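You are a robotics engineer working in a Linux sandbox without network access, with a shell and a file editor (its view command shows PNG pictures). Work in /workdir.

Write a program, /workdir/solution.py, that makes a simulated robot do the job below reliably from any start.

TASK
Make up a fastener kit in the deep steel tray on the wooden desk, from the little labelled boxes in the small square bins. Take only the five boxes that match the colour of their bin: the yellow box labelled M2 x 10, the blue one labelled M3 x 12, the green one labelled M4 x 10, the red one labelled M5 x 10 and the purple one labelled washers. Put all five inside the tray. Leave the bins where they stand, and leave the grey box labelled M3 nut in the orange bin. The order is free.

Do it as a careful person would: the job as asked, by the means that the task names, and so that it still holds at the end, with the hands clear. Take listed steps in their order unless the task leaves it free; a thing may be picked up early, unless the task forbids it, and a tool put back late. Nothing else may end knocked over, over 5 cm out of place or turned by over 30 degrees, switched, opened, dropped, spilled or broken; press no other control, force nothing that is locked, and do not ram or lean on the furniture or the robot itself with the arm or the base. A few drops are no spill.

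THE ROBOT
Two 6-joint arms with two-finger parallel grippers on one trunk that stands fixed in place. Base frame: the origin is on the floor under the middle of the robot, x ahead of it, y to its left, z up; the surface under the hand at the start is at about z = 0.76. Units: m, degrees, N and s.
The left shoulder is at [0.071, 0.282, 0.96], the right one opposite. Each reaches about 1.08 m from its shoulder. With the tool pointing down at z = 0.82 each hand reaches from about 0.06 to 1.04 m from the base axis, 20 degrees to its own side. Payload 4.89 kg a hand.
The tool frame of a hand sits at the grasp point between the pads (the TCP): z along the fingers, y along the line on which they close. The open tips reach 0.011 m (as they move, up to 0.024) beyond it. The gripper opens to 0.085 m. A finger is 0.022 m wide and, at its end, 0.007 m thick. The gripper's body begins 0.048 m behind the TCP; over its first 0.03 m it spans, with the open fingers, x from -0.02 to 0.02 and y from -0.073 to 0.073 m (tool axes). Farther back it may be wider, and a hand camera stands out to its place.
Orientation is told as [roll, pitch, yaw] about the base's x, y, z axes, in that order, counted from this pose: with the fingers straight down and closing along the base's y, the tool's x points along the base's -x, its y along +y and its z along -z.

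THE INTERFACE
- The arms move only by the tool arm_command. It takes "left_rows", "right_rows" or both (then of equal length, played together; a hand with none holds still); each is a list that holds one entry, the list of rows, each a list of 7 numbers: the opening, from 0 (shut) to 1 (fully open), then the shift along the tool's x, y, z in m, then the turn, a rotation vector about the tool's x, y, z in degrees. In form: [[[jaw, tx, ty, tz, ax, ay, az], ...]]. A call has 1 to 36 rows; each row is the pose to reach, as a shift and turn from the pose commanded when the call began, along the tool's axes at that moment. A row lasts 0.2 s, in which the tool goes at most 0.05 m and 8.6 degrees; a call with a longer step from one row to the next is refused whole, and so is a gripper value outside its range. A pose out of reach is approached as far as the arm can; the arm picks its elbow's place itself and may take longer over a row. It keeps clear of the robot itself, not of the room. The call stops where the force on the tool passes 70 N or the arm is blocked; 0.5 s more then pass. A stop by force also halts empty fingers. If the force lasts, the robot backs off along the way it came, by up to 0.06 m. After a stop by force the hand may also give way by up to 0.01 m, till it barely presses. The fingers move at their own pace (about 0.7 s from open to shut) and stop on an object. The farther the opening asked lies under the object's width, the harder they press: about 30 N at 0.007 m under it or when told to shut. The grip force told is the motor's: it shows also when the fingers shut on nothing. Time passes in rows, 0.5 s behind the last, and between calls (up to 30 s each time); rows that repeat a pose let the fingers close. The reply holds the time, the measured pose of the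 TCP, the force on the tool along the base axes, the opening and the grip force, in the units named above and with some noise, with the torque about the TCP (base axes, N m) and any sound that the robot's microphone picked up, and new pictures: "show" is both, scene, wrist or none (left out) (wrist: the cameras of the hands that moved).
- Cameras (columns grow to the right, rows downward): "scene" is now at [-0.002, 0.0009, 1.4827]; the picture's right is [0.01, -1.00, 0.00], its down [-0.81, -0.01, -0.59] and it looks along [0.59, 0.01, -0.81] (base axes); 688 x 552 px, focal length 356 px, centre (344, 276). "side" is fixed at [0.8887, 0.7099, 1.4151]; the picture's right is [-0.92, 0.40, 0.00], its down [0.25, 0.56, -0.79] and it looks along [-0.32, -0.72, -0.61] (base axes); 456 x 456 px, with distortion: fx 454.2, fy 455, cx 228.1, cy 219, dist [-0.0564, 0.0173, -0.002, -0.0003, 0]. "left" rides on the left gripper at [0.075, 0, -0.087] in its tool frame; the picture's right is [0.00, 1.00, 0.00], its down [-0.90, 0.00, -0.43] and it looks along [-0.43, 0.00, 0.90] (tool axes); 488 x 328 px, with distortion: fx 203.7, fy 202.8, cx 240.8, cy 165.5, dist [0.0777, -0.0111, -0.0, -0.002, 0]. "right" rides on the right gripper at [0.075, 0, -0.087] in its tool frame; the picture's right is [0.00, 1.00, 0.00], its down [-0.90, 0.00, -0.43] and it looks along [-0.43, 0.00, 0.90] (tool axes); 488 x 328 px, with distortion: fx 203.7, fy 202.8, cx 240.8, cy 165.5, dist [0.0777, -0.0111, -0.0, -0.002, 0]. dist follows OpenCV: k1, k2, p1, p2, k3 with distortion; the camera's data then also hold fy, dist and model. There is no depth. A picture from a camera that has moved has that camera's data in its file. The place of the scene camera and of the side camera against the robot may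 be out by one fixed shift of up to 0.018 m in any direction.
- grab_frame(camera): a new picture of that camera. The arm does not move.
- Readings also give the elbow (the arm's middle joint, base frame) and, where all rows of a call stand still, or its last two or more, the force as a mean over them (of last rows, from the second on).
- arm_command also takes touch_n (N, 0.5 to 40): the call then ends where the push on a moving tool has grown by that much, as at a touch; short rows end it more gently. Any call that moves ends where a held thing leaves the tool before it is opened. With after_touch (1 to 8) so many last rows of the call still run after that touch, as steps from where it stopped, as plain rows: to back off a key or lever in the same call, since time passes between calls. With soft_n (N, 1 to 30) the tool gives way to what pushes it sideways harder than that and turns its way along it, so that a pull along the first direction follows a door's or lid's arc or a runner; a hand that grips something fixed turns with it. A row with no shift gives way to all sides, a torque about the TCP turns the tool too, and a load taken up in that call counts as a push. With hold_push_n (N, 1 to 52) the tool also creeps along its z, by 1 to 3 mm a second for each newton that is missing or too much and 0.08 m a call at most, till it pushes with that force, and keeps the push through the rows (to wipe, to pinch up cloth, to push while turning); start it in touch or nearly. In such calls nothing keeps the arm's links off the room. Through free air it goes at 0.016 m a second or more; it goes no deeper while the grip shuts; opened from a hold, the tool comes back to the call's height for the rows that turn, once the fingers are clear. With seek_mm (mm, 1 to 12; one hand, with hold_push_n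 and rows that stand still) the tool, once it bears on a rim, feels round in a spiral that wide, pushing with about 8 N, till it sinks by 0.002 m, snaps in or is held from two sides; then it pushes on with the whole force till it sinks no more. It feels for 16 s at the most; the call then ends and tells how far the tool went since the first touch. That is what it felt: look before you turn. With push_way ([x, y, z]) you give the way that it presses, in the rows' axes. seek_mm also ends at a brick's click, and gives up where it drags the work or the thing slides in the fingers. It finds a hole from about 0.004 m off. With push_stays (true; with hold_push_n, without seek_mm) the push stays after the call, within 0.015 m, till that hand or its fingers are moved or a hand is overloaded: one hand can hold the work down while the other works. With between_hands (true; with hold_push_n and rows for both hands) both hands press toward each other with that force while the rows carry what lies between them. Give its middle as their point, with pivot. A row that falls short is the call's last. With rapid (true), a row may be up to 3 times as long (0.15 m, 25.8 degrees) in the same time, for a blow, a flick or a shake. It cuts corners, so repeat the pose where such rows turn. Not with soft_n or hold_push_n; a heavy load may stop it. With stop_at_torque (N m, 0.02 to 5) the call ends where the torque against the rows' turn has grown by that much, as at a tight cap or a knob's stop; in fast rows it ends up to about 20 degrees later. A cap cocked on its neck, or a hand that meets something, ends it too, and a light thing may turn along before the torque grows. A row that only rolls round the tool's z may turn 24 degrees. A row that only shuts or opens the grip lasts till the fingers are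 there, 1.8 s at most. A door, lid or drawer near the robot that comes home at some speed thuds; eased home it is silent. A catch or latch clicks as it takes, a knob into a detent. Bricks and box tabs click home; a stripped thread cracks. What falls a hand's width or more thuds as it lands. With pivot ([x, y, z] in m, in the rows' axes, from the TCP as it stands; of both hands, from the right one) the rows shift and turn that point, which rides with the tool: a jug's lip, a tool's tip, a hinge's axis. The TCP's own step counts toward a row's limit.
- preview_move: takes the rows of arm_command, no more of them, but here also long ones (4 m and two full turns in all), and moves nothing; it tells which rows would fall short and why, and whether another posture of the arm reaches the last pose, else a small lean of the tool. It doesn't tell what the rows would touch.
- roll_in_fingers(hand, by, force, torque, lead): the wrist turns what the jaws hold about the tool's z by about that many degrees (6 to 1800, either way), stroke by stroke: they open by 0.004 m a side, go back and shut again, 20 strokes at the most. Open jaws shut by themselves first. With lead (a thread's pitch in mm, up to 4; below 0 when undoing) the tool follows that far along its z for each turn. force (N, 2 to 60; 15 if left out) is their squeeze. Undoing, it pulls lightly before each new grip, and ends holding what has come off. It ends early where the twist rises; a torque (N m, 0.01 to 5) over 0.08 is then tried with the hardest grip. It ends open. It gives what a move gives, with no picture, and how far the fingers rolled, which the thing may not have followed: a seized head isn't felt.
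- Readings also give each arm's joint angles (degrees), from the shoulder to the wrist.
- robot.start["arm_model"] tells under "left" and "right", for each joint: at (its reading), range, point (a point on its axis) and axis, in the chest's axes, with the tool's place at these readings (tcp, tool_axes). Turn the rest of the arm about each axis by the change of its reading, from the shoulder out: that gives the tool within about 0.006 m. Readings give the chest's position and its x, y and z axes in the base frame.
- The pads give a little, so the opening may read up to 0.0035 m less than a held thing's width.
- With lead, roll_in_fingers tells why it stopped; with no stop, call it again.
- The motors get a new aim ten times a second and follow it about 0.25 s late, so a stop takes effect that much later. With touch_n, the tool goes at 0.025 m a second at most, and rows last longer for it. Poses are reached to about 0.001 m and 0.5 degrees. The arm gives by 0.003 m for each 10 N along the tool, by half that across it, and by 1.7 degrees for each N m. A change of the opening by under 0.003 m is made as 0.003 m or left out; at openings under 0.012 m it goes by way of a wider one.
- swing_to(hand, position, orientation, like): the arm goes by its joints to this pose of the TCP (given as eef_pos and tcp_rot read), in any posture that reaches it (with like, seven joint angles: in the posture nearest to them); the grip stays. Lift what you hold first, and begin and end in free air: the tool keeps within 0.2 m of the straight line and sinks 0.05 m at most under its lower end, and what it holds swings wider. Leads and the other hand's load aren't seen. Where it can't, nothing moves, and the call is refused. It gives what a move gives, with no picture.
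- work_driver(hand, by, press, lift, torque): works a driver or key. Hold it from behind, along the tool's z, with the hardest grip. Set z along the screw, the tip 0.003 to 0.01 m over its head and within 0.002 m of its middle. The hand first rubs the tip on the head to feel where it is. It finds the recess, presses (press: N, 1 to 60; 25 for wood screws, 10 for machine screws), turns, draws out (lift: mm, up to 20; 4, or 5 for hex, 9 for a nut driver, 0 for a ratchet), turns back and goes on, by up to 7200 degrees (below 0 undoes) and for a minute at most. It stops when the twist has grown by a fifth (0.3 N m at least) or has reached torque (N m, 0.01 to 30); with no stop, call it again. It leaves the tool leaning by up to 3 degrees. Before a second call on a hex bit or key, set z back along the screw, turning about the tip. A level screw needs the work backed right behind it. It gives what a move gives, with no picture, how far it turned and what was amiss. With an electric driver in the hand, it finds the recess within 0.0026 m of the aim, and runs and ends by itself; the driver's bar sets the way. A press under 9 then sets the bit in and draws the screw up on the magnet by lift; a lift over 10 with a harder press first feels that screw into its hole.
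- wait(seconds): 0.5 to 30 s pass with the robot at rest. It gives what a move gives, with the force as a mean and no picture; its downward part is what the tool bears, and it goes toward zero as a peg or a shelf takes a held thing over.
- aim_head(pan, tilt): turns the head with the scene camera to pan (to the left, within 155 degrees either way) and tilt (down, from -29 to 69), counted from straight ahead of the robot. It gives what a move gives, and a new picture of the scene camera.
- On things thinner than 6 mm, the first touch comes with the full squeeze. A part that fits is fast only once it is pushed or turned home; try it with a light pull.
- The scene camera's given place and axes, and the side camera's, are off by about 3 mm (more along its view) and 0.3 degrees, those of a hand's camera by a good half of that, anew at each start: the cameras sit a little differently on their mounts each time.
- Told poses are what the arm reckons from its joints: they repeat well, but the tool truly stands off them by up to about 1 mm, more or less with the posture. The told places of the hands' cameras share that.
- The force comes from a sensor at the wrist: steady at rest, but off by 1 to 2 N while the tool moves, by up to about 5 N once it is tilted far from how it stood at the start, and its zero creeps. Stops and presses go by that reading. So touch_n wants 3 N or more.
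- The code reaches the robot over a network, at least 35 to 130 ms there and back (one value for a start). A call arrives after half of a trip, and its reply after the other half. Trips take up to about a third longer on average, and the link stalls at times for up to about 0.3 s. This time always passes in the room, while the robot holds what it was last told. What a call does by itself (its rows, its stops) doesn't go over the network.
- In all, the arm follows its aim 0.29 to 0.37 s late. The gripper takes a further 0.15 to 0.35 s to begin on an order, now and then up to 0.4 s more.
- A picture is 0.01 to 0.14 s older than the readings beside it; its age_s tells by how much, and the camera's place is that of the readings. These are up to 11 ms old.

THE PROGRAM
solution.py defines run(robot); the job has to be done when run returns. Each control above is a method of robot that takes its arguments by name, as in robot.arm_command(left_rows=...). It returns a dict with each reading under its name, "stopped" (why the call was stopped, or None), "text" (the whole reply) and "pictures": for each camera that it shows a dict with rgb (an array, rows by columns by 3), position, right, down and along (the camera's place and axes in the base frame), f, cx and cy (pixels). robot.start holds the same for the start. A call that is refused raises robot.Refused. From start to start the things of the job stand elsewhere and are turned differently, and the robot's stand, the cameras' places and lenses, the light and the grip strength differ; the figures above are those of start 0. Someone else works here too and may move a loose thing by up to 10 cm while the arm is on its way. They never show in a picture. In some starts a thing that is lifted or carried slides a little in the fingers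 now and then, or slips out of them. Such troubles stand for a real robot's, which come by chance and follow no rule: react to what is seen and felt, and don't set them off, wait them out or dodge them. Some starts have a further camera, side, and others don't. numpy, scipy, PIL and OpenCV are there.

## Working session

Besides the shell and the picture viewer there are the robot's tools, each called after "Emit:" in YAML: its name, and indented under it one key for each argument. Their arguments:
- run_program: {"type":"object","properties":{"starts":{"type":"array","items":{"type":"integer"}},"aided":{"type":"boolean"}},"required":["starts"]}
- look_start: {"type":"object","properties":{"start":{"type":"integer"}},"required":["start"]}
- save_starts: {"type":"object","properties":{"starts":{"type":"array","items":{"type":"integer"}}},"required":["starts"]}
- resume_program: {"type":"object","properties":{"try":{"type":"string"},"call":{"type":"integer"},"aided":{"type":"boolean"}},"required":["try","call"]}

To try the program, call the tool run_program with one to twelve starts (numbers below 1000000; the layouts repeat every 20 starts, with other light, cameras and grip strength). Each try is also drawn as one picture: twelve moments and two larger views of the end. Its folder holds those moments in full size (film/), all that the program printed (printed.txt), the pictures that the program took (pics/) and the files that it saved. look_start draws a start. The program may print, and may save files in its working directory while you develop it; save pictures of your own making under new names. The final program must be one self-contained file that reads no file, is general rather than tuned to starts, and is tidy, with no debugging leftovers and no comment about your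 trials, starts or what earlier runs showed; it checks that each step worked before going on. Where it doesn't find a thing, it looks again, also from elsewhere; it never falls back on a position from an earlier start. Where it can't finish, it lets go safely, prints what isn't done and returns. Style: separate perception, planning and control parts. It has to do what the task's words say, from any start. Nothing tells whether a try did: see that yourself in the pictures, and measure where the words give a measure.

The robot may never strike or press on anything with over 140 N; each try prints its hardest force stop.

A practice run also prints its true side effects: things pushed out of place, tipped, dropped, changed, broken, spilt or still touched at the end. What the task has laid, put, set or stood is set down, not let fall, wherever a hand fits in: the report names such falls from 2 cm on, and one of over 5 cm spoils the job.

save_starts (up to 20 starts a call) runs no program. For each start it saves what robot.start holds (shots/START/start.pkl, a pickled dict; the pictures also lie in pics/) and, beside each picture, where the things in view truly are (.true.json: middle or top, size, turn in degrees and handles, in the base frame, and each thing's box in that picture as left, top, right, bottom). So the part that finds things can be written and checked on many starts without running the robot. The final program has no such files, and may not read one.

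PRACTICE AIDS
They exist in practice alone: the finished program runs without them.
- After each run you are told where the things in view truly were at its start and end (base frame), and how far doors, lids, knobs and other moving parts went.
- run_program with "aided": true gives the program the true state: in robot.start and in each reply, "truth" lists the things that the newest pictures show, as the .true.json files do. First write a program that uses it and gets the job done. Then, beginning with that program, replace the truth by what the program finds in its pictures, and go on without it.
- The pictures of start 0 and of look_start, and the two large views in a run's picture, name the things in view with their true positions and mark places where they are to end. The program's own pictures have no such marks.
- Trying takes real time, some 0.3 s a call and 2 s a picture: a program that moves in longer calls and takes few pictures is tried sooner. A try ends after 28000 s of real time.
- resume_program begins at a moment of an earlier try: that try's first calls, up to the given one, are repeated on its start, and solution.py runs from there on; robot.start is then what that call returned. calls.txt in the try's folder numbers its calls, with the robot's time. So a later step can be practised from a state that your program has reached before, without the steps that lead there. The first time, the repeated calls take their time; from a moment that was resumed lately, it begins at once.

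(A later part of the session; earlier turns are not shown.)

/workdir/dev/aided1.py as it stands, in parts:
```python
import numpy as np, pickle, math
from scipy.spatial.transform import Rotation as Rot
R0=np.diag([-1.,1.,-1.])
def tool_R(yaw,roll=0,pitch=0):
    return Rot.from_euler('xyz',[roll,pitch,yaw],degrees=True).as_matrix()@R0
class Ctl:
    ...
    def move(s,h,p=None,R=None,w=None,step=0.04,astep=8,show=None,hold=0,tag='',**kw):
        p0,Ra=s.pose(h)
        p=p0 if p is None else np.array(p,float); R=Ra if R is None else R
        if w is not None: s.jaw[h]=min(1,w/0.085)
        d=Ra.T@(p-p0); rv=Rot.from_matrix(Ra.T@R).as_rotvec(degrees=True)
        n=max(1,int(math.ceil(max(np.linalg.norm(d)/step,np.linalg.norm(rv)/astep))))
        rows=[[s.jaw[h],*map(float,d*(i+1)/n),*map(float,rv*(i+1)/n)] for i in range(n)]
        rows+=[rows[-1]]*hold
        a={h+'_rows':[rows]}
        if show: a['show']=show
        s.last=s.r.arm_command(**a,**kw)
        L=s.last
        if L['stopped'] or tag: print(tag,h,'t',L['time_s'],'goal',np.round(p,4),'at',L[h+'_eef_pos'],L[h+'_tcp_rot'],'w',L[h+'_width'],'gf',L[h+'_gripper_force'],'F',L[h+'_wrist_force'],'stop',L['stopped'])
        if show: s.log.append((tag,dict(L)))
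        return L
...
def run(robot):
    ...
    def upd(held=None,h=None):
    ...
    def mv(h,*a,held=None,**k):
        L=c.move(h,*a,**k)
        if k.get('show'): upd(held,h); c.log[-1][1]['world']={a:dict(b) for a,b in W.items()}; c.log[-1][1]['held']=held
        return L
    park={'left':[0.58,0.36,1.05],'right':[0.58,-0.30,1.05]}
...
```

```bash
cd /workdir; sed -n 3,16p runs/004_start2/printed.txt | cut -c1-420; echo; grep -n 'blue' runs/004_start3/printed.txt | head -3; sed -n 22,42p runs/004_start3/printed.txt | cut -c1-330; python3 - <<'EOF'
import pickle
for t,L in pickle.load(open('runs/004_start2/log.pkl','rb'))[:8]:
    print(t,L['left_joint angles'],L['right_joint angles'],L['left_eef_pos'],L['right_eef_pos'])
print(L.keys())
EOF
```

```text
look yellow left t 6.3 goal [0.68 0.29 0.88] at [0.6804, 0.2906, 0.8802] [-0.1, 0.0, 90.3] w 0.0445 gf 0.0 F [-0.3, 0.3, 0.1] stop None
near yellow left t 7.5 goal [0.68 0.29 0.83] at [0.6798, 0.2894, 0.83] [0.0, -0.1, 89.8] w 0.0445 gf 0.0 F [-0.1, -0.2, 0.6] stop None
down left t 9.9 goal [0.68  0.29  0.792] at [0.6798, 0.2905, 0.7919] [0.0, -0.1, 89.8] w 0.0445 gf 0.0 F [-0.1, -0.4, 0.6] stop None
grip left t 11.7 goal [0.6798 0.2905 0.7919] at [0.6798, 0.2905, 0.792] [0.0, -0.1, 89.8] w 0.0376 gf 41.3 F [-0.3, -0.5, 1.0] stop None
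lift left t 13.1 goal [0.68  0.29  0.885] at [0.6799, 0.2897, 0.8845] [0.0, -0.1, 89.8] w 0.0376 gf 41.7 F [-0.2, 0.1, -0.9] stop None
   inhand yellow [ 0.0007 -0.0001  0.0165] tilt 0
trayview left t 16.1 goal [0.7166 0.0331 0.94  ] at [0.6965, 0.1808, 0.9087] [0.5, 0.1, 166.1] w 0.0376 gf 41.7 F [-0.1, 0.4, -0.9] stop None
   inhand yellow [ 0.0004 -0.0005  0.0207] tilt 1
hover left t 17.1 goal [0.7384 0.105  0.872 ] at [0.6965, 0.1809, 0.9089] [0.4, 0.1, 166.0] w 0.0376 gf 41.8 F [0.0, 0.4, -0.7] stop None
   inhand yellow [ 0.0004 -0.0004  0.0209] tilt 1
set left t 18.1 goal [0.7384 0.105  0.785 ] at [0.6977, 0.181, 0.9077] [0.6, -0.2, 166.4] w 0.0376 gf 41.1 F [-0.2, 0.3, -0.1] stop None
   inhand yellow [ 0.0013 -0.0005  0.0207] tilt 2
open left t 20.0 goal [0.6977 0.181  0.9077] at [0.6976, 0.1809, 0.9078] [0.6, -0.2, 166.4] w 0.0456 gf 0.2 F [-0.3, 0.2, 0.8] stop None
after left t 22.6 goal [0.7166 0.0331 0.94  ] at [0.6976, 0.1818, 0.9076] [0.9, -0.1, 166.4] w 0.0 gf 34.3 F [-0.3, 0.2, 0.5] stop None

24:look blue left t 41.4 goal [0.87 0.24 0.88] at [0.8699, 0.2407, 0.8802] [0.3, 0.2, 90.3] w 0.0442 gf 0.2 F [-0.2, -0.1, 0.2] stop None
25:near blue left t 42.5 goal [0.87 0.24 0.83] at [0.8699, 0.2393, 0.8301] [-0.3, 0.0, 89.6] w 0.0442 gf 0.1 F [-0.4, 0.4, 0.0] stop None
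29:   inhand blue [0.0006 0.0004 0.0153] tilt 0
   MOVED yellow [0.735, 0.119, 0.776] 106.0 -> [0.774, 0.131, 0.776] 108.0 0 t 36.5
   SLOT yellow (1, 1) 0.0583 0.0291 2.0
look blue left t 41.4 goal [0.87 0.24 0.88] at [0.8699, 0.2407, 0.8802] [0.3, 0.2, 90.3] w 0.0442 gf 0.2 F [-0.2, -0.1, 0.2] stop None
near blue left t 42.5 goal [0.87 0.24 0.83] at [0.8699, 0.2393, 0.8301] [-0.3, 0.0, 89.6] w 0.0442 gf 0.1 F [-0.4, 0.4, 0.0] stop None
down left t 44.6 goal [0.87  0.24  0.792] at [0.8705, 0.2404, 0.7916] [-0.3, 0.1, 89.6] w 0.0442 gf 0.1 F [-0.1, -0.3, -0.1] stop None
grip left t 46.3 goal [0.8705 0.2404 0.7916] at [0.8705, 0.2405, 0.7915] [-0.2, -0.3, 89.6] w 0.0378 gf 40.7 F [-0.1, -0.1, -0.2] stop None
lift left t 47.5 goal [0.87  0.24  0.885] at [0.8694, 0.2405, 0.8853] [-0.2, -0.4, 89.6] w 0.0378 gf 41.2 F [-0.2, 0.1, -1.0] stop None
   inhand blue [0.0006 0.0004 0.0153] tilt 0
trayview left t 52.4 goal [0.7384 0.0437 0.94  ] at [0.7395, 0.0434, 0.9407] [0.1, -0.2, -73.7] w 0.0378 gf 40.8 F [-0.2, 0.5, -0.7] stop None
   inhand blue [-0.0002 -0.0006  0.0187] tilt 0
hover left t 53.4 goal [0.751 0.065 0.872] at [0.7511, 0.0644, 0.8722] [-0.3, -0.2, -74.1] w 0.0378 gf 40.8 F [0.3, -0.3, -0.2] stop None
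   inhand blue [-0.     -0.0011  0.0182] tilt 0
set left t 57.5 goal [0.751 0.065 0.785] at [0.7514, 0.065, 0.795] [0.2, 0.2, -74.1] w 0.0378 gf 41.2 F [-0.1, 0.0, 1.5] stop stopped in row 3 (left hand): the force on the tool changed by as much as was asked; the commanded pose now lies on the row's line, as far along as the tool got
   inhand blue [ 0.     -0.0005  0.019 ] tilt 1
open left t 59.0 goal [0.7514 0.065  0.795 ] at [0.7513, 0.065, 0.795] [0.2, 0.2, -74.1] w 0.0454 gf 0.1 F [-0.2, 0.0, 0.3] stop None
after left t 61.9 goal [0.7384 0.0437 0.94  ] at [0.7382, 0.044, 0.9401] [-0.1, 0.0, -73.6] w 0.0 gf 32.9 F [-0.2, -0.2, -0.3] stop None
pushdown left t 66.0 goal [0.7159 0.0549 0.794 ] at [0.7162, 0.0548, 0.7939] [-0.1, 0.0, -74.2] w 0.0 gf 32.7 F [-0.1, -0.2, 0.3] stop None
push left t 68.5 goal [0.7602 0.0676 0.794 ] at [0.7603, 0.0679, 0.7944] [0.4, 0.0, -73.7] w 0.0 gf 33.1 F [-0.5, -0.2, 0.1] stop None
pushed left t 71.7 goal [0.7384 0.0437 0.94  ] at [0.738, 0.0443, 0.9398] [0.2, -0.1, -74.3] w 0.0445 gf 0.1 F [-0.3, 0.3, -0.3] stop None
   MOVED blue [0.751, 0.065, 0.776] 106.0 -> [0.712, 0.1, 0.776] 106.0 0 t 71.7
   SLOT blue (1, -1) -0.0099 0.0164 0.0
survey [-8.3, 3.4, 0.0, 100.2, 103.5, 89.9, -8.4] [5.4, 5.0, 0.0, 94.9, 99.8, 89.9, 5.4] [0.5797, 0.3603, 1.0504] [0.5681, -0.237, 1.0738]
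survey [-8.2, 3.3, 0.0, 100.2, 103.5, 90.0, -8.3] [-1.6, 4.8, 0.0, 98.7, 103.4, 89.8, -1.7] [0.5796, 0.36, 1.0504] [0.58, -0.2998, 1.0496]
look yellow [-0.4, 26.9, 0.0, 96.7, 123.7, 90.0, 89.9] [-1.6, 4.8, 0.0, 98.7, 103.5, 89.9, -1.6] [0.6804, 0.2906, 0.8802] [0.58, -0.2996, 1.0496]
near yellow [-0.3, 31.0, 0.0, 99.0, 130.1, 90.1, 89.5] [-1.6, 4.8, 0.0, 98.7, 103.5, 89.9, -1.6] [0.6798, 0.2894, 0.83] [0.58, -0.2996, 1.0496]
lift [-0.3, 26.6, 0.0, 96.4, 123.0, 90.1, 89.5] [-1.6, 4.8, 0.0, 98.7, 103.4, 89.9, -1.6] [0.6799, 0.2897, 0.8845] [0.58, -0.2995, 1.0496]
trayview [9.1, 30.5, 0.0, 86.1, 116.7, 89.5, 175.1] [-1.6, 4.8, 0.0, 98.7, 103.5, 89.9, -1.6] [0.6965, 0.1808, 0.9087] [0.58, -0.2996, 1.0496]
hover [9.1, 30.5, 0.0, 86.1, 116.7, 89.5, 175.1] [-1.6, 4.8, 0.0, 98.7, 103.5, 89.9, -1.6] [0.6965, 0.1809, 0.9089] [0.58, -0.2996, 1.0496]
set [9.0, 30.8, 0.0, 85.7, 116.2, 89.4, 175.4] [-1.6, 4.8, 0.0, 98.7, 103.5, 89.9, -1.6] [0.6977, 0.181, 0.9077] [0.58, -0.2996, 1.0496]
dict_keys(['stopped', 'time_s', 'left_eef_pos', 'left_tcp_rot', 'left_wrist_force', 'left_wrist_torque', 'left_width', 'left_gripper_force', 'left_joint angles', 'left_elbow', 'left hand out of reach, approached as far as the arm can', 'right_eef_pos', 'right_tcp_rot', 'right_wrist_force', 'right_wrist_torque', 'right_width', 'right_gripper_force', 'right_joint angles', 'right_elbow', "left joints allow a turn about the tool's z of", 'chest position', 'chest axes', 'head pan, tilt', 'truth', 'pictures', 'world', 'held'])
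```

View /workdir/runs/004_start2/film.png

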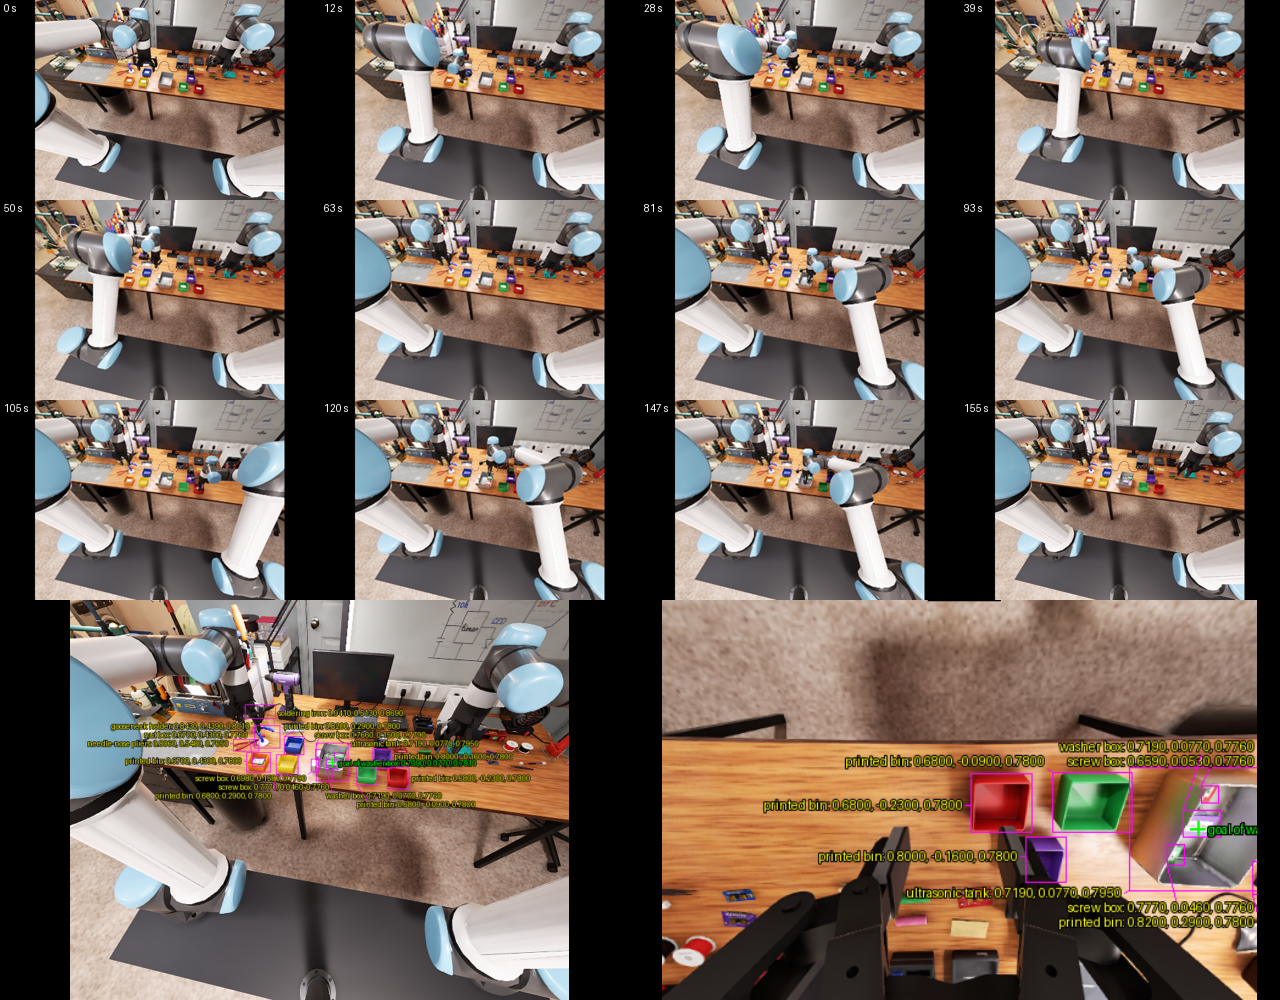

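```bash
cd /workdir; python3 - <<'EOF'
s=open('dev/aided1.py').read()
s=s.replace("import numpy as np, pickle, math","import numpy as np, pickle, math, builtins\nF=open('detail.txt','w')\ndef print(*a): builtins.print(*a,file=F,flush=True)")
s=s.replace("""        n=max(1,int(math.ceil(max(np.linalg.norm(d)/step,np.linalg.norm(rv)/astep))))
        rows=[[s.jaw[h],*map(float,d*(i+1)/n),*map(float,rv*(i+1)/n)] for i in range(n)]
""","""        y0=s.last[h+'_tcp_rot'][2]; y1=Rot.from_matrix(R@R0).as_euler('xyz',degrees=True)[2]
        n=max(1,int(math.ceil(max(np.linalg.norm(d)/step,abs(y1-y0)/astep))))
        rows=[[s.jaw[h],*map(float,d*(i+1)/n),*map(float,Rot.from_matrix(Ra.T@tool_R(y0+(y1-y0)*(i+1)/n)).as_rotvec(degrees=True))] for i in range(n)]
""")
s=s.replace("        if show: s.log.append","        if np.linalg.norm(p-L[h+'_eef_pos'])>0.004 and not L['stopped']: print('SHORT',L['text'].splitlines()[-12:])\n        if show: s.log.append")
s=s.replace("if k.get('show'): upd(held,h); c.log","upd(held,h)\n        if k.get('show'): c.log")
open('solution.py','w').write(s); open('dev/aided1.py','w').write(s)
EOF
```

```text
(no output)
```

Emit:
run_program:
  starts: [7,8,9,10,11,12,13,14,15,16]
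  aided: true

```text
start 7: the program ran to its end; ended at 163 s after 87 calls; force stops 0; side effects: none; picture: runs/005_start7/film.png
truly, at the start (base frame, m): screw box middle [0.68, 0.29, 0.776], turned -90.0 degrees; ultrasonic tank middle [0.767, 0.123, 0.795], turned 80.0 degrees; screw box middle [0.82, 0.29, 0.776], turned -90.0 degrees; screw box middle [0.68, -0.09, 0.776], turned -90.0 degrees; screw box middle [0.68, -0.23, 0.776], turned -90.0 degrees; washer box middle [0.8, -0.16, 0.776], turned -90.0 degrees; nut box middle [0.67, 0.43, 0.776], turned -90.0 degrees; printed bin middle [0.68, -0.23, 0.78], turned -90.0 degrees; printed bin middle [0.8, -0.16, 0.78], turned -90.0 degrees; printed bin middle [0.68, -0.09, 0.78], turned -90.0 degrees; driver board middle [0.905, -0.26, 0.764], turned -82.0 degrees; lithium cell middle [0.898, -0.381, 0.769], turned -85.0 degrees; flux brush middle [0.865, -0.46, 0.769], turned -90.0 degrees; printed bin middle [0.68, 0.29, 0.78], turned -90.0 degrees; solder reel middle [0.912, -0.16, 0.796], turned -90.0 degrees; test cradle clamp middle [0.95, -0.493, 0.847], turned to 105.0 degrees (shut 0.0, open 105.0)
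truly, at the end (base frame, m): screw box middle [0.804, 0.177, 0.776], turned 171.0 degrees; ultrasonic tank middle [0.767, 0.123, 0.795], turned 80.0 degrees; screw box middle [0.783, 0.06, 0.776], turned 169.0 degrees; screw box middle [0.75, 0.187, 0.776], turned -9.0 degrees; screw box middle [0.73, 0.07, 0.776], turned -11.0 degrees; washer box middle [0.768, 0.123, 0.776], turned -10.0 degrees; nut box middle [0.67, 0.43, 0.776], turned -90.0 degrees; printed bin middle [0.67, 0.43, 0.78], turned -90.0 degrees; printed bin middle [0.68, 0.29, 0.78], turned -90.0 degrees; printed bin middle [0.68, -0.23, 0.78], turned -90.0 degrees; printed bin middle [0.68, -0.09, 0.78], turned -90.0 degrees; printed bin middle [0.82, 0.29, 0.78], turned -90.0 degrees; printed bin middle [0.8, -0.16, 0.78], turned -90.0 degrees; gooseneck holder middle [0.843, 0.439, 0.801], turned -90.0 degrees; needle-nose pliers middle [0.806, 0.548, 0.765], turned -140.0 degrees; soldering iron middle [0.941, 0.513, 0.869], turned -6.0 degrees
truly, parts that move: test cradle clamp turns from 0 (shut) to 105 (open) degrees: 105 at the start, 105 to 105 on the way, 105 at the end; soldering station heat dial turns from 0 (shut) to 180 (open) degrees: 0 at the start, 0 to 0 on the way, 0 at the end; soldering station power switch turns from -12 (shut) to 12 (open) degrees: -12 at the start, -12 to -12 on the way, -12 at the end

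start 8: the program ran to its end; ended at 157 s after 86 calls; force stops 0; side effects: none; picture: runs/005_start8/film.png
truly, at the start (base frame, m): screw box middle [0.68, 0.19, 0.776], turned -90.0 degrees; ultrasonic tank middle [0.787, 0.035, 0.795], turned -175.0 degrees; screw box middle [0.82, 0.19, 0.776], turned -90.0 degrees; screw box middle [0.68, -0.19, 0.776], turned -90.0 degrees; screw box middle [0.68, -0.33, 0.776], turned -90.0 degrees; washer box middle [0.8, -0.26, 0.776], turned -90.0 degrees; nut box middle [0.67, 0.33, 0.776], turned -90.0 degrees; printed bin middle [0.68, -0.33, 0.78], turned -90.0 degrees; printed bin middle [0.68, -0.19, 0.78], turned -90.0 degrees; printed bin middle [0.8, -0.26, 0.78], turned -90.0 degrees; printed bin middle [0.68, 0.19, 0.78], turned -90.0 degrees; solder reel middle [0.912, -0.26, 0.796], turned -90.0 degrees; driver board middle [0.905, -0.36, 0.764], turned -82.0 degrees; printed bin middle [0.67, 0.33, 0.78], turned -90.0 degrees; soldering station power switch middle [0.96, -0.204, 0.819], turned to -12.0 degrees (shut -12.0, open 12.0); lithium cell middle [0.898, -0.481, 0.769], turned -85.0 degrees
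truly, at the end (base frame, m): screw box middle [0.832, 0.065, 0.776], turned 95.0 degrees; ultrasonic tank middle [0.772, 0.033, 0.795], turned -176.0 degrees; screw box middle [0.828, 0.009, 0.776], turned 95.0 degrees; screw box middle [0.709, 0.032, 0.776], turned -87.0 degrees; screw box middle [0.742, 0.007, 0.783], turned -87.0 degrees; washer box middle [0.772, 0.033, 0.776], turned -86.0 degrees; nut box middle [0.67, 0.33, 0.776], turned -90.0 degrees; printed bin middle [0.67, 0.33, 0.78], turned -90.0 degrees; printed bin middle [0.68, -0.33, 0.78], turned -90.0 degrees; printed bin middle [0.68, -0.19, 0.78], turned -90.0 degrees; printed bin middle [0.68, 0.19, 0.78], turned -90.0 degrees; printed bin middle [0.8, -0.26, 0.78], turned -90.0 degrees; gooseneck holder middle [0.843, 0.339, 0.801], turned -90.0 degrees; needle-nose pliers middle [0.806, 0.448, 0.765], turned -140.0 degrees; soldering iron middle [0.941, 0.413, 0.869], turned -6.0 degrees; printed bin middle [0.82, 0.19, 0.78], turned -90.0 degrees
truly, parts that move: soldering station power switch turns from -12 (shut) to 12 (open) degrees: -12 at the start, -12 to -12 on the way, -12 at the end; soldering station heat dial turns from 0 (shut) to 180 (open) degrees: 0 at the start, 0 to 0 on the way, 0 at the end

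start 9: the program ran to its end; ended at 160 s after 86 calls; force stops 0; side effects: none; picture: runs/005_start9/film.png
truly, at the start (base frame, m): screw box middle [0.68, 0.19, 0.776], turned -90.0 degrees; ultrasonic tank middle [0.77, -0.003, 0.795], turned 121.0 degrees; screw box middle [0.82, 0.19, 0.776], turned -90.0 degrees; screw box middle [0.68, -0.19, 0.776], turned -90.0 degrees; screw box middle [0.68, -0.33, 0.776], turned -90.0 degrees; washer box middle [0.8, -0.26, 0.776], turned -90.0 degrees; nut box middle [0.67, 0.33, 0.776], turned -90.0 degrees; printed bin middle [0.68, 0.19, 0.78], turned -90.0 degrees; printed bin middle [0.68, -0.33, 0.78], turned -90.0 degrees; printed bin middle [0.67, 0.33, 0.78], turned -90.0 degrees; printed bin middle [0.68, -0.19, 0.78], turned -90.0 degrees; printed bin middle [0.8, -0.26, 0.78], turned -90.0 degrees
truly, at the end (base frame, m): screw box middle [0.824, -0.037, 0.776], turned -150.0 degrees; ultrasonic tank middle [0.769, -0.002, 0.795], turned 121.0 degrees; screw box middle [0.76, 0.067, 0.776], turned -149.0 degrees; screw box middle [0.775, -0.064, 0.776], turned 30.0 degrees; screw box middle [0.75, 0.017, 0.776], turned 26.0 degrees; washer box middle [0.782, -0.021, 0.783], turned 29.0 degrees; nut box middle [0.67, 0.33, 0.776], turned -90.0 degrees; printed bin middle [0.67, 0.33, 0.78], turned -90.0 degrees; printed bin middle [0.68, -0.33, 0.78], turned -90.0 degrees; printed bin middle [0.68, -0.19, 0.78], turned -90.0 degrees; printed bin middle [0.68, 0.19, 0.78], turned -90.0 degrees; printed bin middle [0.8, -0.26, 0.78], turned -90.0 degrees; gooseneck holder middle [0.843, 0.339, 0.801], turned -90.0 degrees; needle-nose pliers middle [0.806, 0.448, 0.765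], turned -140.0 degrees; soldering iron middle [0.941, 0.413, 0.869], turned -6.0 degrees; printed bin middle [0.82, 0.19, 0.78], turned -90.0 degrees
truly, parts that move: soldering station heat dial turns from 0 (shut) to 180 (open) degrees: 0 at the start, 0 to 0 on the way, 0 at the end; soldering station power switch turns from -12 (shut) to 12 (open) degrees: -12 at the start, -12 to -12 on the way, -12 at the end

start 10: the program ran to its end; ended at 162 s after 86 calls; force stops 0; side effects: none; picture: runs/005_start10/film.png
truly, at the start (base frame, m): screw box middle [0.68, 0.24, 0.776], turned -90.0 degrees; ultrasonic tank middle [0.697, 0.063, 0.795], turned -53.0 degrees; screw box middle [0.82, 0.24, 0.776], turned -90.0 degrees; screw box middle [0.68, -0.14, 0.776], turned -90.0 degrees; screw box middle [0.68, -0.28, 0.776], turned -90.0 degrees; washer box middle [0.8, -0.21, 0.776], turned -90.0 degrees; nut box middle [0.67, 0.38, 0.776], turned -90.0 degrees; printed bin middle [0.68, 0.24, 0.78], turned -90.0 degrees; printed bin middle [0.67, 0.38, 0.78], turned -90.0 degrees; printed bin middle [0.82, 0.24, 0.78], turned -90.0 degrees; printed bin middle [0.68, -0.14, 0.78], turned -90.0 degrees; printed bin middle [0.68, -0.28, 0.78], turned -90.0 degrees; gooseneck holder middle [0.843, 0.389, 0.801], turned -90.0 degrees; printed bin middle [0.8, -0.21, 0.78], turned -90.0 degrees
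truly, at the end (base frame, m): screw box middle [0.698, 0.11, 0.776], turned -142.0 degrees; ultrasonic tank middle [0.711, 0.045, 0.795], turned -53.0 degrees; screw box middle [0.771, 0.011, 0.776], turned -143.0 degrees; screw box middle [0.653, 0.076, 0.776], turned 38.0 degrees; screw box middle [0.728, 0.027, 0.776], turned 41.0 degrees; washer box middle [0.703, 0.059, 0.783], turned 40.0 degrees; nut box middle [0.67, 0.38, 0.776], turned -90.0 degrees; printed bin middle [0.67, 0.38, 0.78], turned -90.0 degrees; printed bin middle [0.68, -0.28, 0.78], turned -90.0 degrees; printed bin middle [0.68, 0.24, 0.78], turned -90.0 degrees; printed bin middle [0.68, -0.14, 0.78], turned -90.0 degrees; printed bin middle [0.8, -0.21, 0.78], turned -90.0 degrees; gooseneck holder middle [0.843, 0.389, 0.801], turned -90.0 degrees; printed bin middle [0.82, 0.24, 0.78], turned -90.0 degrees; needle-nose pliers middle [0.806, 0.498, 0.765], turned -140.0 degrees; soldering iron middle [0.941, 0.463, 0.869], turned -6.0 degrees
truly, parts that move: soldering station heat dial turns from 0 (shut) to 180 (open) degrees: 0 at the start, 0 to 0 on the way, 0 at the end; soldering station power switch turns from -12 (shut) to 12 (open) degrees: -12 at the start, -12 to -12 on the way, -12 at the end

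start 11: the program ran to its end; ended at 164 s after 87 calls; force stops 0; side effects: none; picture: runs/005_start11/film.png
truly, at the start (base frame, m): screw box middle [0.68, 0.19, 0.776], turned -90.0 degrees; ultrasonic tank middle [0.738, -0.029, 0.795], turned -176.0 degrees; screw box middle [0.82, 0.19, 0.776], turned -90.0 degrees; screw box middle [0.68, -0.19, 0.776], turned -90.0 degrees; screw box middle [0.68, -0.33, 0.776], turned -90.0 degrees; washer box middle [0.8, -0.26, 0.776], turned -90.0 degrees; nut box middle [0.67, 0.33, 0.776], turned -90.0 degrees; printed bin middle [0.68, -0.33, 0.78], turned -90.0 degrees; printed bin middle [0.68, -0.19, 0.78], turned -90.0 degrees; printed bin middle [0.68, 0.19, 0.78], turned -90.0 degrees; printed bin middle [0.8, -0.26, 0.78], turned -90.0 degrees; printed bin middle [0.67, 0.33, 0.78], turned -90.0 degrees; solder reel middle [0.912, -0.26, 0.796], turned -90.0 degrees
truly, at the end (base frame, m): screw box middle [0.795, 0.005, 0.776], turned 95.0 degrees; ultrasonic tank middle [0.738, -0.029, 0.795], turned -176.0 degrees; screw box middle [0.799, -0.052, 0.776], turned 95.0 degrees; screw box middle [0.677, -0.004, 0.776], turned -87.0 degrees; screw box middle [0.681, -0.061, 0.776], turned -87.0 degrees; washer box middle [0.737, -0.029, 0.776], turned -86.0 degrees; nut box middle [0.67, 0.33, 0.776], turned -90.0 degrees; printed bin middle [0.67, 0.33, 0.78], turned -90.0 degrees; printed bin middle [0.68, -0.33, 0.78], turned -90.0 degrees; printed bin middle [0.68, -0.19, 0.78], turned -90.0 degrees; printed bin middle [0.68, 0.19, 0.78], turned -90.0 degrees; printed bin middle [0.8, -0.26, 0.78], turned -90.0 degrees; gooseneck holder middle [0.843, 0.339, 0.801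], turned -90.0 degrees; needle-nose pliers middle [0.806, 0.448, 0.765], turned -140.0 degrees; soldering iron middle [0.941, 0.413, 0.869], turned -6.0 degrees; printed bin middle [0.82, 0.19, 0.78], turned -90.0 degrees
truly, parts that move: soldering station heat dial turns from 0 (shut) to 180 (open) degrees: 0 at the start, 0 to 0 on the way, 0 at the end; soldering station power switch turns from -12 (shut) to 12 (open) degrees: -12 at the start, -12 to -12 on the way, -12 at the end

start 12: the program ran to its end; ended at 163 s after 86 calls; force stops 0; side effects: none; picture: runs/005_start12/film.png
truly, at the start (base frame, m): screw box middle [0.68, 0.19, 0.776], turned -90.0 degrees; ultrasonic tank middle [0.741, 0.024, 0.795], turned 132.0 degrees; screw box middle [0.82, 0.19, 0.776], turned -90.0 degrees; screw box middle [0.68, -0.19, 0.776], turned -90.0 degrees; screw box middle [0.68, -0.33, 0.776], turned -90.0 degrees; washer box middle [0.8, -0.26, 0.776], turned -90.0 degrees; nut box middle [0.67, 0.33, 0.776], turned -90.0 degrees; printed bin middle [0.68, -0.33, 0.78], turned -90.0 degrees; printed bin middle [0.68, -0.19, 0.78], turned -90.0 degrees; printed bin middle [0.68, 0.19, 0.78], turned -90.0 degrees; printed bin middle [0.8, -0.26, 0.78], turned -90.0 degrees; printed bin middle [0.67, 0.33, 0.78], turned -90.0 degrees; printed bin middle [0.82, 0.19, 0.78], turned -90.0 degrees
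truly, at the end (base frame, m): screw box middle [0.793, 0.004, 0.776], turned -139.0 degrees; ultrasonic tank middle [0.733, 0.03, 0.795], turned 132.0 degrees; screw box middle [0.712, 0.096, 0.776], turned -138.0 degrees; screw box middle [0.752, -0.033, 0.776], turned 41.0 degrees; screw box middle [0.72, 0.051, 0.776], turned 36.0 degrees; washer box middle [0.747, 0.015, 0.783], turned 39.0 degrees; nut box middle [0.67, 0.33, 0.776], turned -90.0 degrees; printed bin middle [0.67, 0.33, 0.78], turned -90.0 degrees; printed bin middle [0.68, -0.33, 0.78], turned -90.0 degrees; printed bin middle [0.68, -0.19, 0.78], turned -90.0 degrees; printed bin middle [0.68, 0.19, 0.78], turned -90.0 degrees; printed bin middle [0.8, -0.26, 0.78], turned -90.0 degrees; gooseneck holder middle [0.843, 0.339, 0.801], turned -90.0 degrees; needle-nose pliers middle [0.806, 0.448, 0.765], turned -140.0 degrees; soldering iron middle [0.941, 0.413, 0.869], turned -6.0 degrees; printed bin middle [0.82, 0.19, 0.78], turned -90.0 degrees
truly, parts that move: soldering station heat dial turns from 0 (shut) to 180 (open) degrees: 0 at the start, 0 to 0 on the way, 0 at the end; soldering station power switch turns from -12 (shut) to 12 (open) degrees: -12 at the start, -12 to -12 on the way, -12 at the end

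start 13: the program ran to its end; ended at 156 s after 86 calls; force stops 0; side effects: none; picture: runs/005_start13/film.png
truly, at the start (base frame, m): screw box middle [0.68, 0.24, 0.776], turned -90.0 degrees; ultrasonic tank middle [0.754, 0.067, 0.795], turned 73.0 degrees; screw box middle [0.82, 0.24, 0.776], turned -90.0 degrees; screw box middle [0.68, -0.14, 0.776], turned -90.0 degrees; screw box middle [0.68, -0.28, 0.776], turned -90.0 degrees; washer box middle [0.8, -0.21, 0.776], turned -90.0 degrees; nut box middle [0.67, 0.38, 0.776], turned -90.0 degrees; printed bin middle [0.68, -0.28, 0.78], turned -90.0 degrees; printed bin middle [0.68, -0.14, 0.78], turned -90.0 degrees; printed bin middle [0.8, -0.21, 0.78], turned -90.0 degrees; printed bin middle [0.68, 0.24, 0.78], turned -90.0 degrees; printed bin middle [0.67, 0.38, 0.78], turned -90.0 degrees; driver board middle [0.905, -0.31, 0.764], turned -82.0 degrees; solder reel middle [0.912, -0.21, 0.796], turned -90.0 degrees; soldering station power switch middle [0.96, -0.154, 0.819], turned to -12.0 degrees (shut -12.0, open 12.0); lithium cell middle [0.898, -0.431, 0.769], turned -85.0 degrees
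truly, at the end (base frame, m): screw box middle [0.799, 0.149, 0.776], turned 156.0 degrees; ultrasonic tank middle [0.764, 0.096, 0.795], turned 66.0 degrees; screw box middle [0.764, 0.032, 0.776], turned 155.0 degrees; screw box middle [0.733, 0.094, 0.776], turned -29.0 degrees; screw box middle [0.716, 0.06, 0.776], turned -29.0 degrees; washer box middle [0.764, 0.095, 0.8], turned -24.0 degrees; nut box middle [0.67, 0.38, 0.776], turned -90.0 degrees; printed bin middle [0.67, 0.38, 0.78], turned -90.0 degrees; printed bin middle [0.68, -0.28, 0.78], turned -90.0 degrees; printed bin middle [0.68, 0.24, 0.78], turned -90.0 degrees; printed bin middle [0.68, -0.14, 0.78], turned -90.0 degrees; printed bin middle [0.8, -0.21, 0.78], turned -90.0 degrees; gooseneck holder middle [0.843, 0.389, 0.801], turned -90.0 degrees; printed bin middle [0.82, 0.24, 0.78], turned -90.0 degrees; needle-nose pliers middle [0.806, 0.498, 0.765], turned -140.0 degrees; soldering iron middle [0.941, 0.463, 0.869], turned -6.0 degrees
truly, parts that move: soldering station power switch turns from -12 (shut) to 12 (open) degrees: -12 at the start, -12 to -12 on the way, -12 at the end; soldering station heat dial turns from 0 (shut) to 180 (open) degrees: 0 at the start, 0 to 0 on the way, 0 at the end

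start 14: the program ran to its end; ended at 149 s after 84 calls; force stops 0; side effects: none; picture: runs/005_start14/film.png
truly, at the start (base frame, m): screw box middle [0.68, 0.24, 0.776], turned -90.0 degrees; ultrasonic tank middle [0.773, 0.008, 0.795], turned 25.0 degrees; screw box middle [0.82, 0.24, 0.776], turned -90.0 degrees; screw box middle [0.68, -0.14, 0.776], turned -90.0 degrees; screw box middle [0.68, -0.28, 0.776], turned -90.0 degrees; washer box middle [0.8, -0.21, 0.776], turned -90.0 degrees; nut box middle [0.67, 0.38, 0.776], turned -90.0 degrees; printed bin middle [0.68, 0.24, 0.78], turned -90.0 degrees; printed bin middle [0.68, -0.28, 0.78], turned -90.0 degrees; printed bin middle [0.67, 0.38, 0.78], turned -90.0 degrees; printed bin middle [0.68, -0.14, 0.78], turned -90.0 degrees; printed bin middle [0.8, -0.21, 0.78], turned -90.0 degrees; printed bin middle [0.82, 0.24, 0.78], turned -90.0 degrees
truly, at the end (base frame, m): screw box middle [0.815, 0.06, 0.776], turned 116.0 degrees; ultrasonic tank middle [0.773, 0.008, 0.795], turned 25.0 degrees; screw box middle [0.772, 0.016, 0.783], turned 98.0 degrees; screw box middle [0.719, 0.015, 0.783], turned -66.0 degrees; screw box middle [0.734, -0.049, 0.79], turned -64.0 degrees; washer box middle [0.775, 0.008, 0.813], turned -65.0 degrees; nut box middle [0.67, 0.38, 0.776], turned -90.0 degrees; printed bin middle [0.67, 0.38, 0.78], turned -90.0 degrees; printed bin middle [0.68, -0.28, 0.78], turned -90.0 degrees; printed bin middle [0.68, 0.24, 0.78], turned -90.0 degrees; printed bin middle [0.68, -0.14, 0.78], turned -90.0 degrees; printed bin middle [0.8, -0.21, 0.78], turned -90.0 degrees; gooseneck holder middle [0.843, 0.389, 0.801], turned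 -90.0 degrees; printed bin middle [0.82, 0.24, 0.78], turned -90.0 degrees; needle-nose pliers middle [0.806, 0.498, 0.765], turned -140.0 degrees; soldering iron middle [0.941, 0.463, 0.869], turned -6.0 degrees
truly, parts that move: soldering station heat dial turns from 0 (shut) to 180 (open) degrees: 0 at the start, 0 to 0 on the way, 0 at the end; soldering station power switch turns from -12 (shut) to 12 (open) degrees: -12 at the start, -12 to -12 on the way, -12 at the end

start 15: the program ran to its end; ended at 167 s after 87 calls; force stops 0; side effects: none; picture: runs/005_start15/film.png
truly, at the start (base frame, m): screw box middle [0.63, 0.24, 0.776], turned -90.0 degrees; ultrasonic tank middle [0.646, 0.013, 0.795], turned -147.0 degrees; screw box middle [0.77, 0.24, 0.776], turned -90.0 degrees; screw box middle [0.63, -0.14, 0.776], turned -90.0 degrees; screw box middle [0.63, -0.28, 0.776], turned -90.0 degrees; washer box middle [0.75, -0.21, 0.776], turned -90.0 degrees; nut box middle [0.62, 0.38, 0.776], turned -90.0 degrees; printed bin middle [0.63, -0.28, 0.78], turned -90.0 degrees; printed bin middle [0.63, -0.14, 0.78], turned -90.0 degrees; printed bin middle [0.75, -0.21, 0.78], turned -90.0 degrees; printed bin middle [0.63, 0.24, 0.78], turned -90.0 degrees; printed bin middle [0.62, 0.38, 0.78], turned -90.0 degrees; printed bin middle [0.77, 0.24, 0.78], turned -90.0 degrees; solder reel middle [0.862, -0.21, 0.796], turned -90.0 degrees
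truly, at the end (base frame, m): screw box middle [0.68, 0.069, 0.776], turned 124.0 degrees; ultrasonic tank middle [0.646, 0.013, 0.795], turned -147.0 degrees; screw box middle [0.71, 0.022, 0.776], turned 124.0 degrees; screw box middle [0.581, 0.004, 0.776], turned -58.0 degrees; screw box middle [0.612, -0.042, 0.776], turned -58.0 degrees; washer box middle [0.646, 0.013, 0.776], turned -57.0 degrees; nut box middle [0.62, 0.38, 0.776], turned -90.0 degrees; printed bin middle [0.62, 0.38, 0.78], turned -90.0 degrees; printed bin middle [0.63, -0.28, 0.78], turned -90.0 degrees; printed bin middle [0.63, 0.24, 0.78], turned -90.0 degrees; printed bin middle [0.63, -0.14, 0.78], turned -90.0 degrees; printed bin middle [0.75, -0.21, 0.78], turned -90.0 degrees; gooseneck holder middle [0.793, 0.389, 0.801], turned -90.0 degrees; printed bin middle [0.77, 0.24, 0.78], turned -90.0 degrees; soldering iron middle [0.891, 0.463, 0.869], turned -6.0 degrees; needle-nose pliers middle [0.756, 0.498, 0.765], turned -140.0 degrees
truly, parts that move: soldering station heat dial turns from 0 (shut) to 180 (open) degrees: 0 at the start, 0 to 0 on the way, 0 at the end; soldering station power switch turns from -12 (shut) to 12 (open) degrees: -12 at the start, -12 to -12 on the way, -12 at the end

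start 16: the program ran to its end; ended at 156 s after 87 calls; force stops 0; side effects: none; picture: runs/005_start16/film.png
truly, at the start (base frame, m): screw box middle [0.63, 0.24, 0.776], turned -90.0 degrees; ultrasonic tank middle [0.714, 0.031, 0.795], turned 79.0 degrees; screw box middle [0.77, 0.24, 0.776], turned -90.0 degrees; screw box middle [0.63, -0.14, 0.776], turned -90.0 degrees; screw box middle [0.63, -0.28, 0.776], turned -90.0 degrees; washer box middle [0.75, -0.21, 0.776], turned -90.0 degrees; nut box middle [0.62, 0.38, 0.776], turned -90.0 degrees; printed bin middle [0.63, -0.28, 0.78], turned -90.0 degrees; printed bin middle [0.63, 0.24, 0.78], turned -90.0 degrees; printed bin middle [0.75, -0.21, 0.78], turned -90.0 degrees; printed bin middle [0.62, 0.38, 0.78], turned -90.0 degrees; printed bin middle [0.63, -0.14, 0.78], turned -90.0 degrees; lithium cell middle [0.848, -0.431, 0.769], turned -85.0 degrees; flux brush middle [0.815, -0.51, 0.769], turned -90.0 degrees; driver board middle [0.855, -0.31, 0.764], turned -82.0 degrees; printed bin middle [0.77, 0.24, 0.78], turned -90.0 degrees
truly, at the end (base frame, m): screw box middle [0.753, 0.085, 0.776], turned 170.0 degrees; ultrasonic tank middle [0.714, 0.031, 0.795], turned 79.0 degrees; screw box middle [0.73, -0.033, 0.776], turned 168.0 degrees; screw box middle [0.697, 0.094, 0.776], turned -10.0 degrees; screw box middle [0.675, -0.022, 0.776], turned -12.0 degrees; washer box middle [0.714, 0.031, 0.776], turned -11.0 degrees; nut box middle [0.62, 0.38, 0.776], turned -90.0 degrees; printed bin middle [0.62, 0.38, 0.78], turned -90.0 degrees; printed bin middle [0.63, -0.28, 0.78], turned -90.0 degrees; printed bin middle [0.63, 0.24, 0.78],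 turned -90.0 degrees; printed bin middle [0.63, -0.14, 0.78], turned -90.0 degrees; printed bin middle [0.75, -0.21, 0.78], turned -90.0 degrees; gooseneck holder middle [0.793, 0.389, 0.801], turned -90.0 degrees; printed bin middle [0.77, 0.24, 0.78], turned -90.0 degrees; soldering iron middle [0.891, 0.463, 0.869], turned -6.0 degrees; needle-nose pliers middle [0.756, 0.498, 0.765], turned -140.0 degrees
truly, parts that move: soldering station heat dial turns from 0 (shut) to 180 (open) degrees: 0 at the start, 0 to 0 on the way, 0 at the end; soldering station power switch turns from -12 (shut) to 12 (open) degrees: -12 at the start, -12 to -12 on the way, -12 at the end
```

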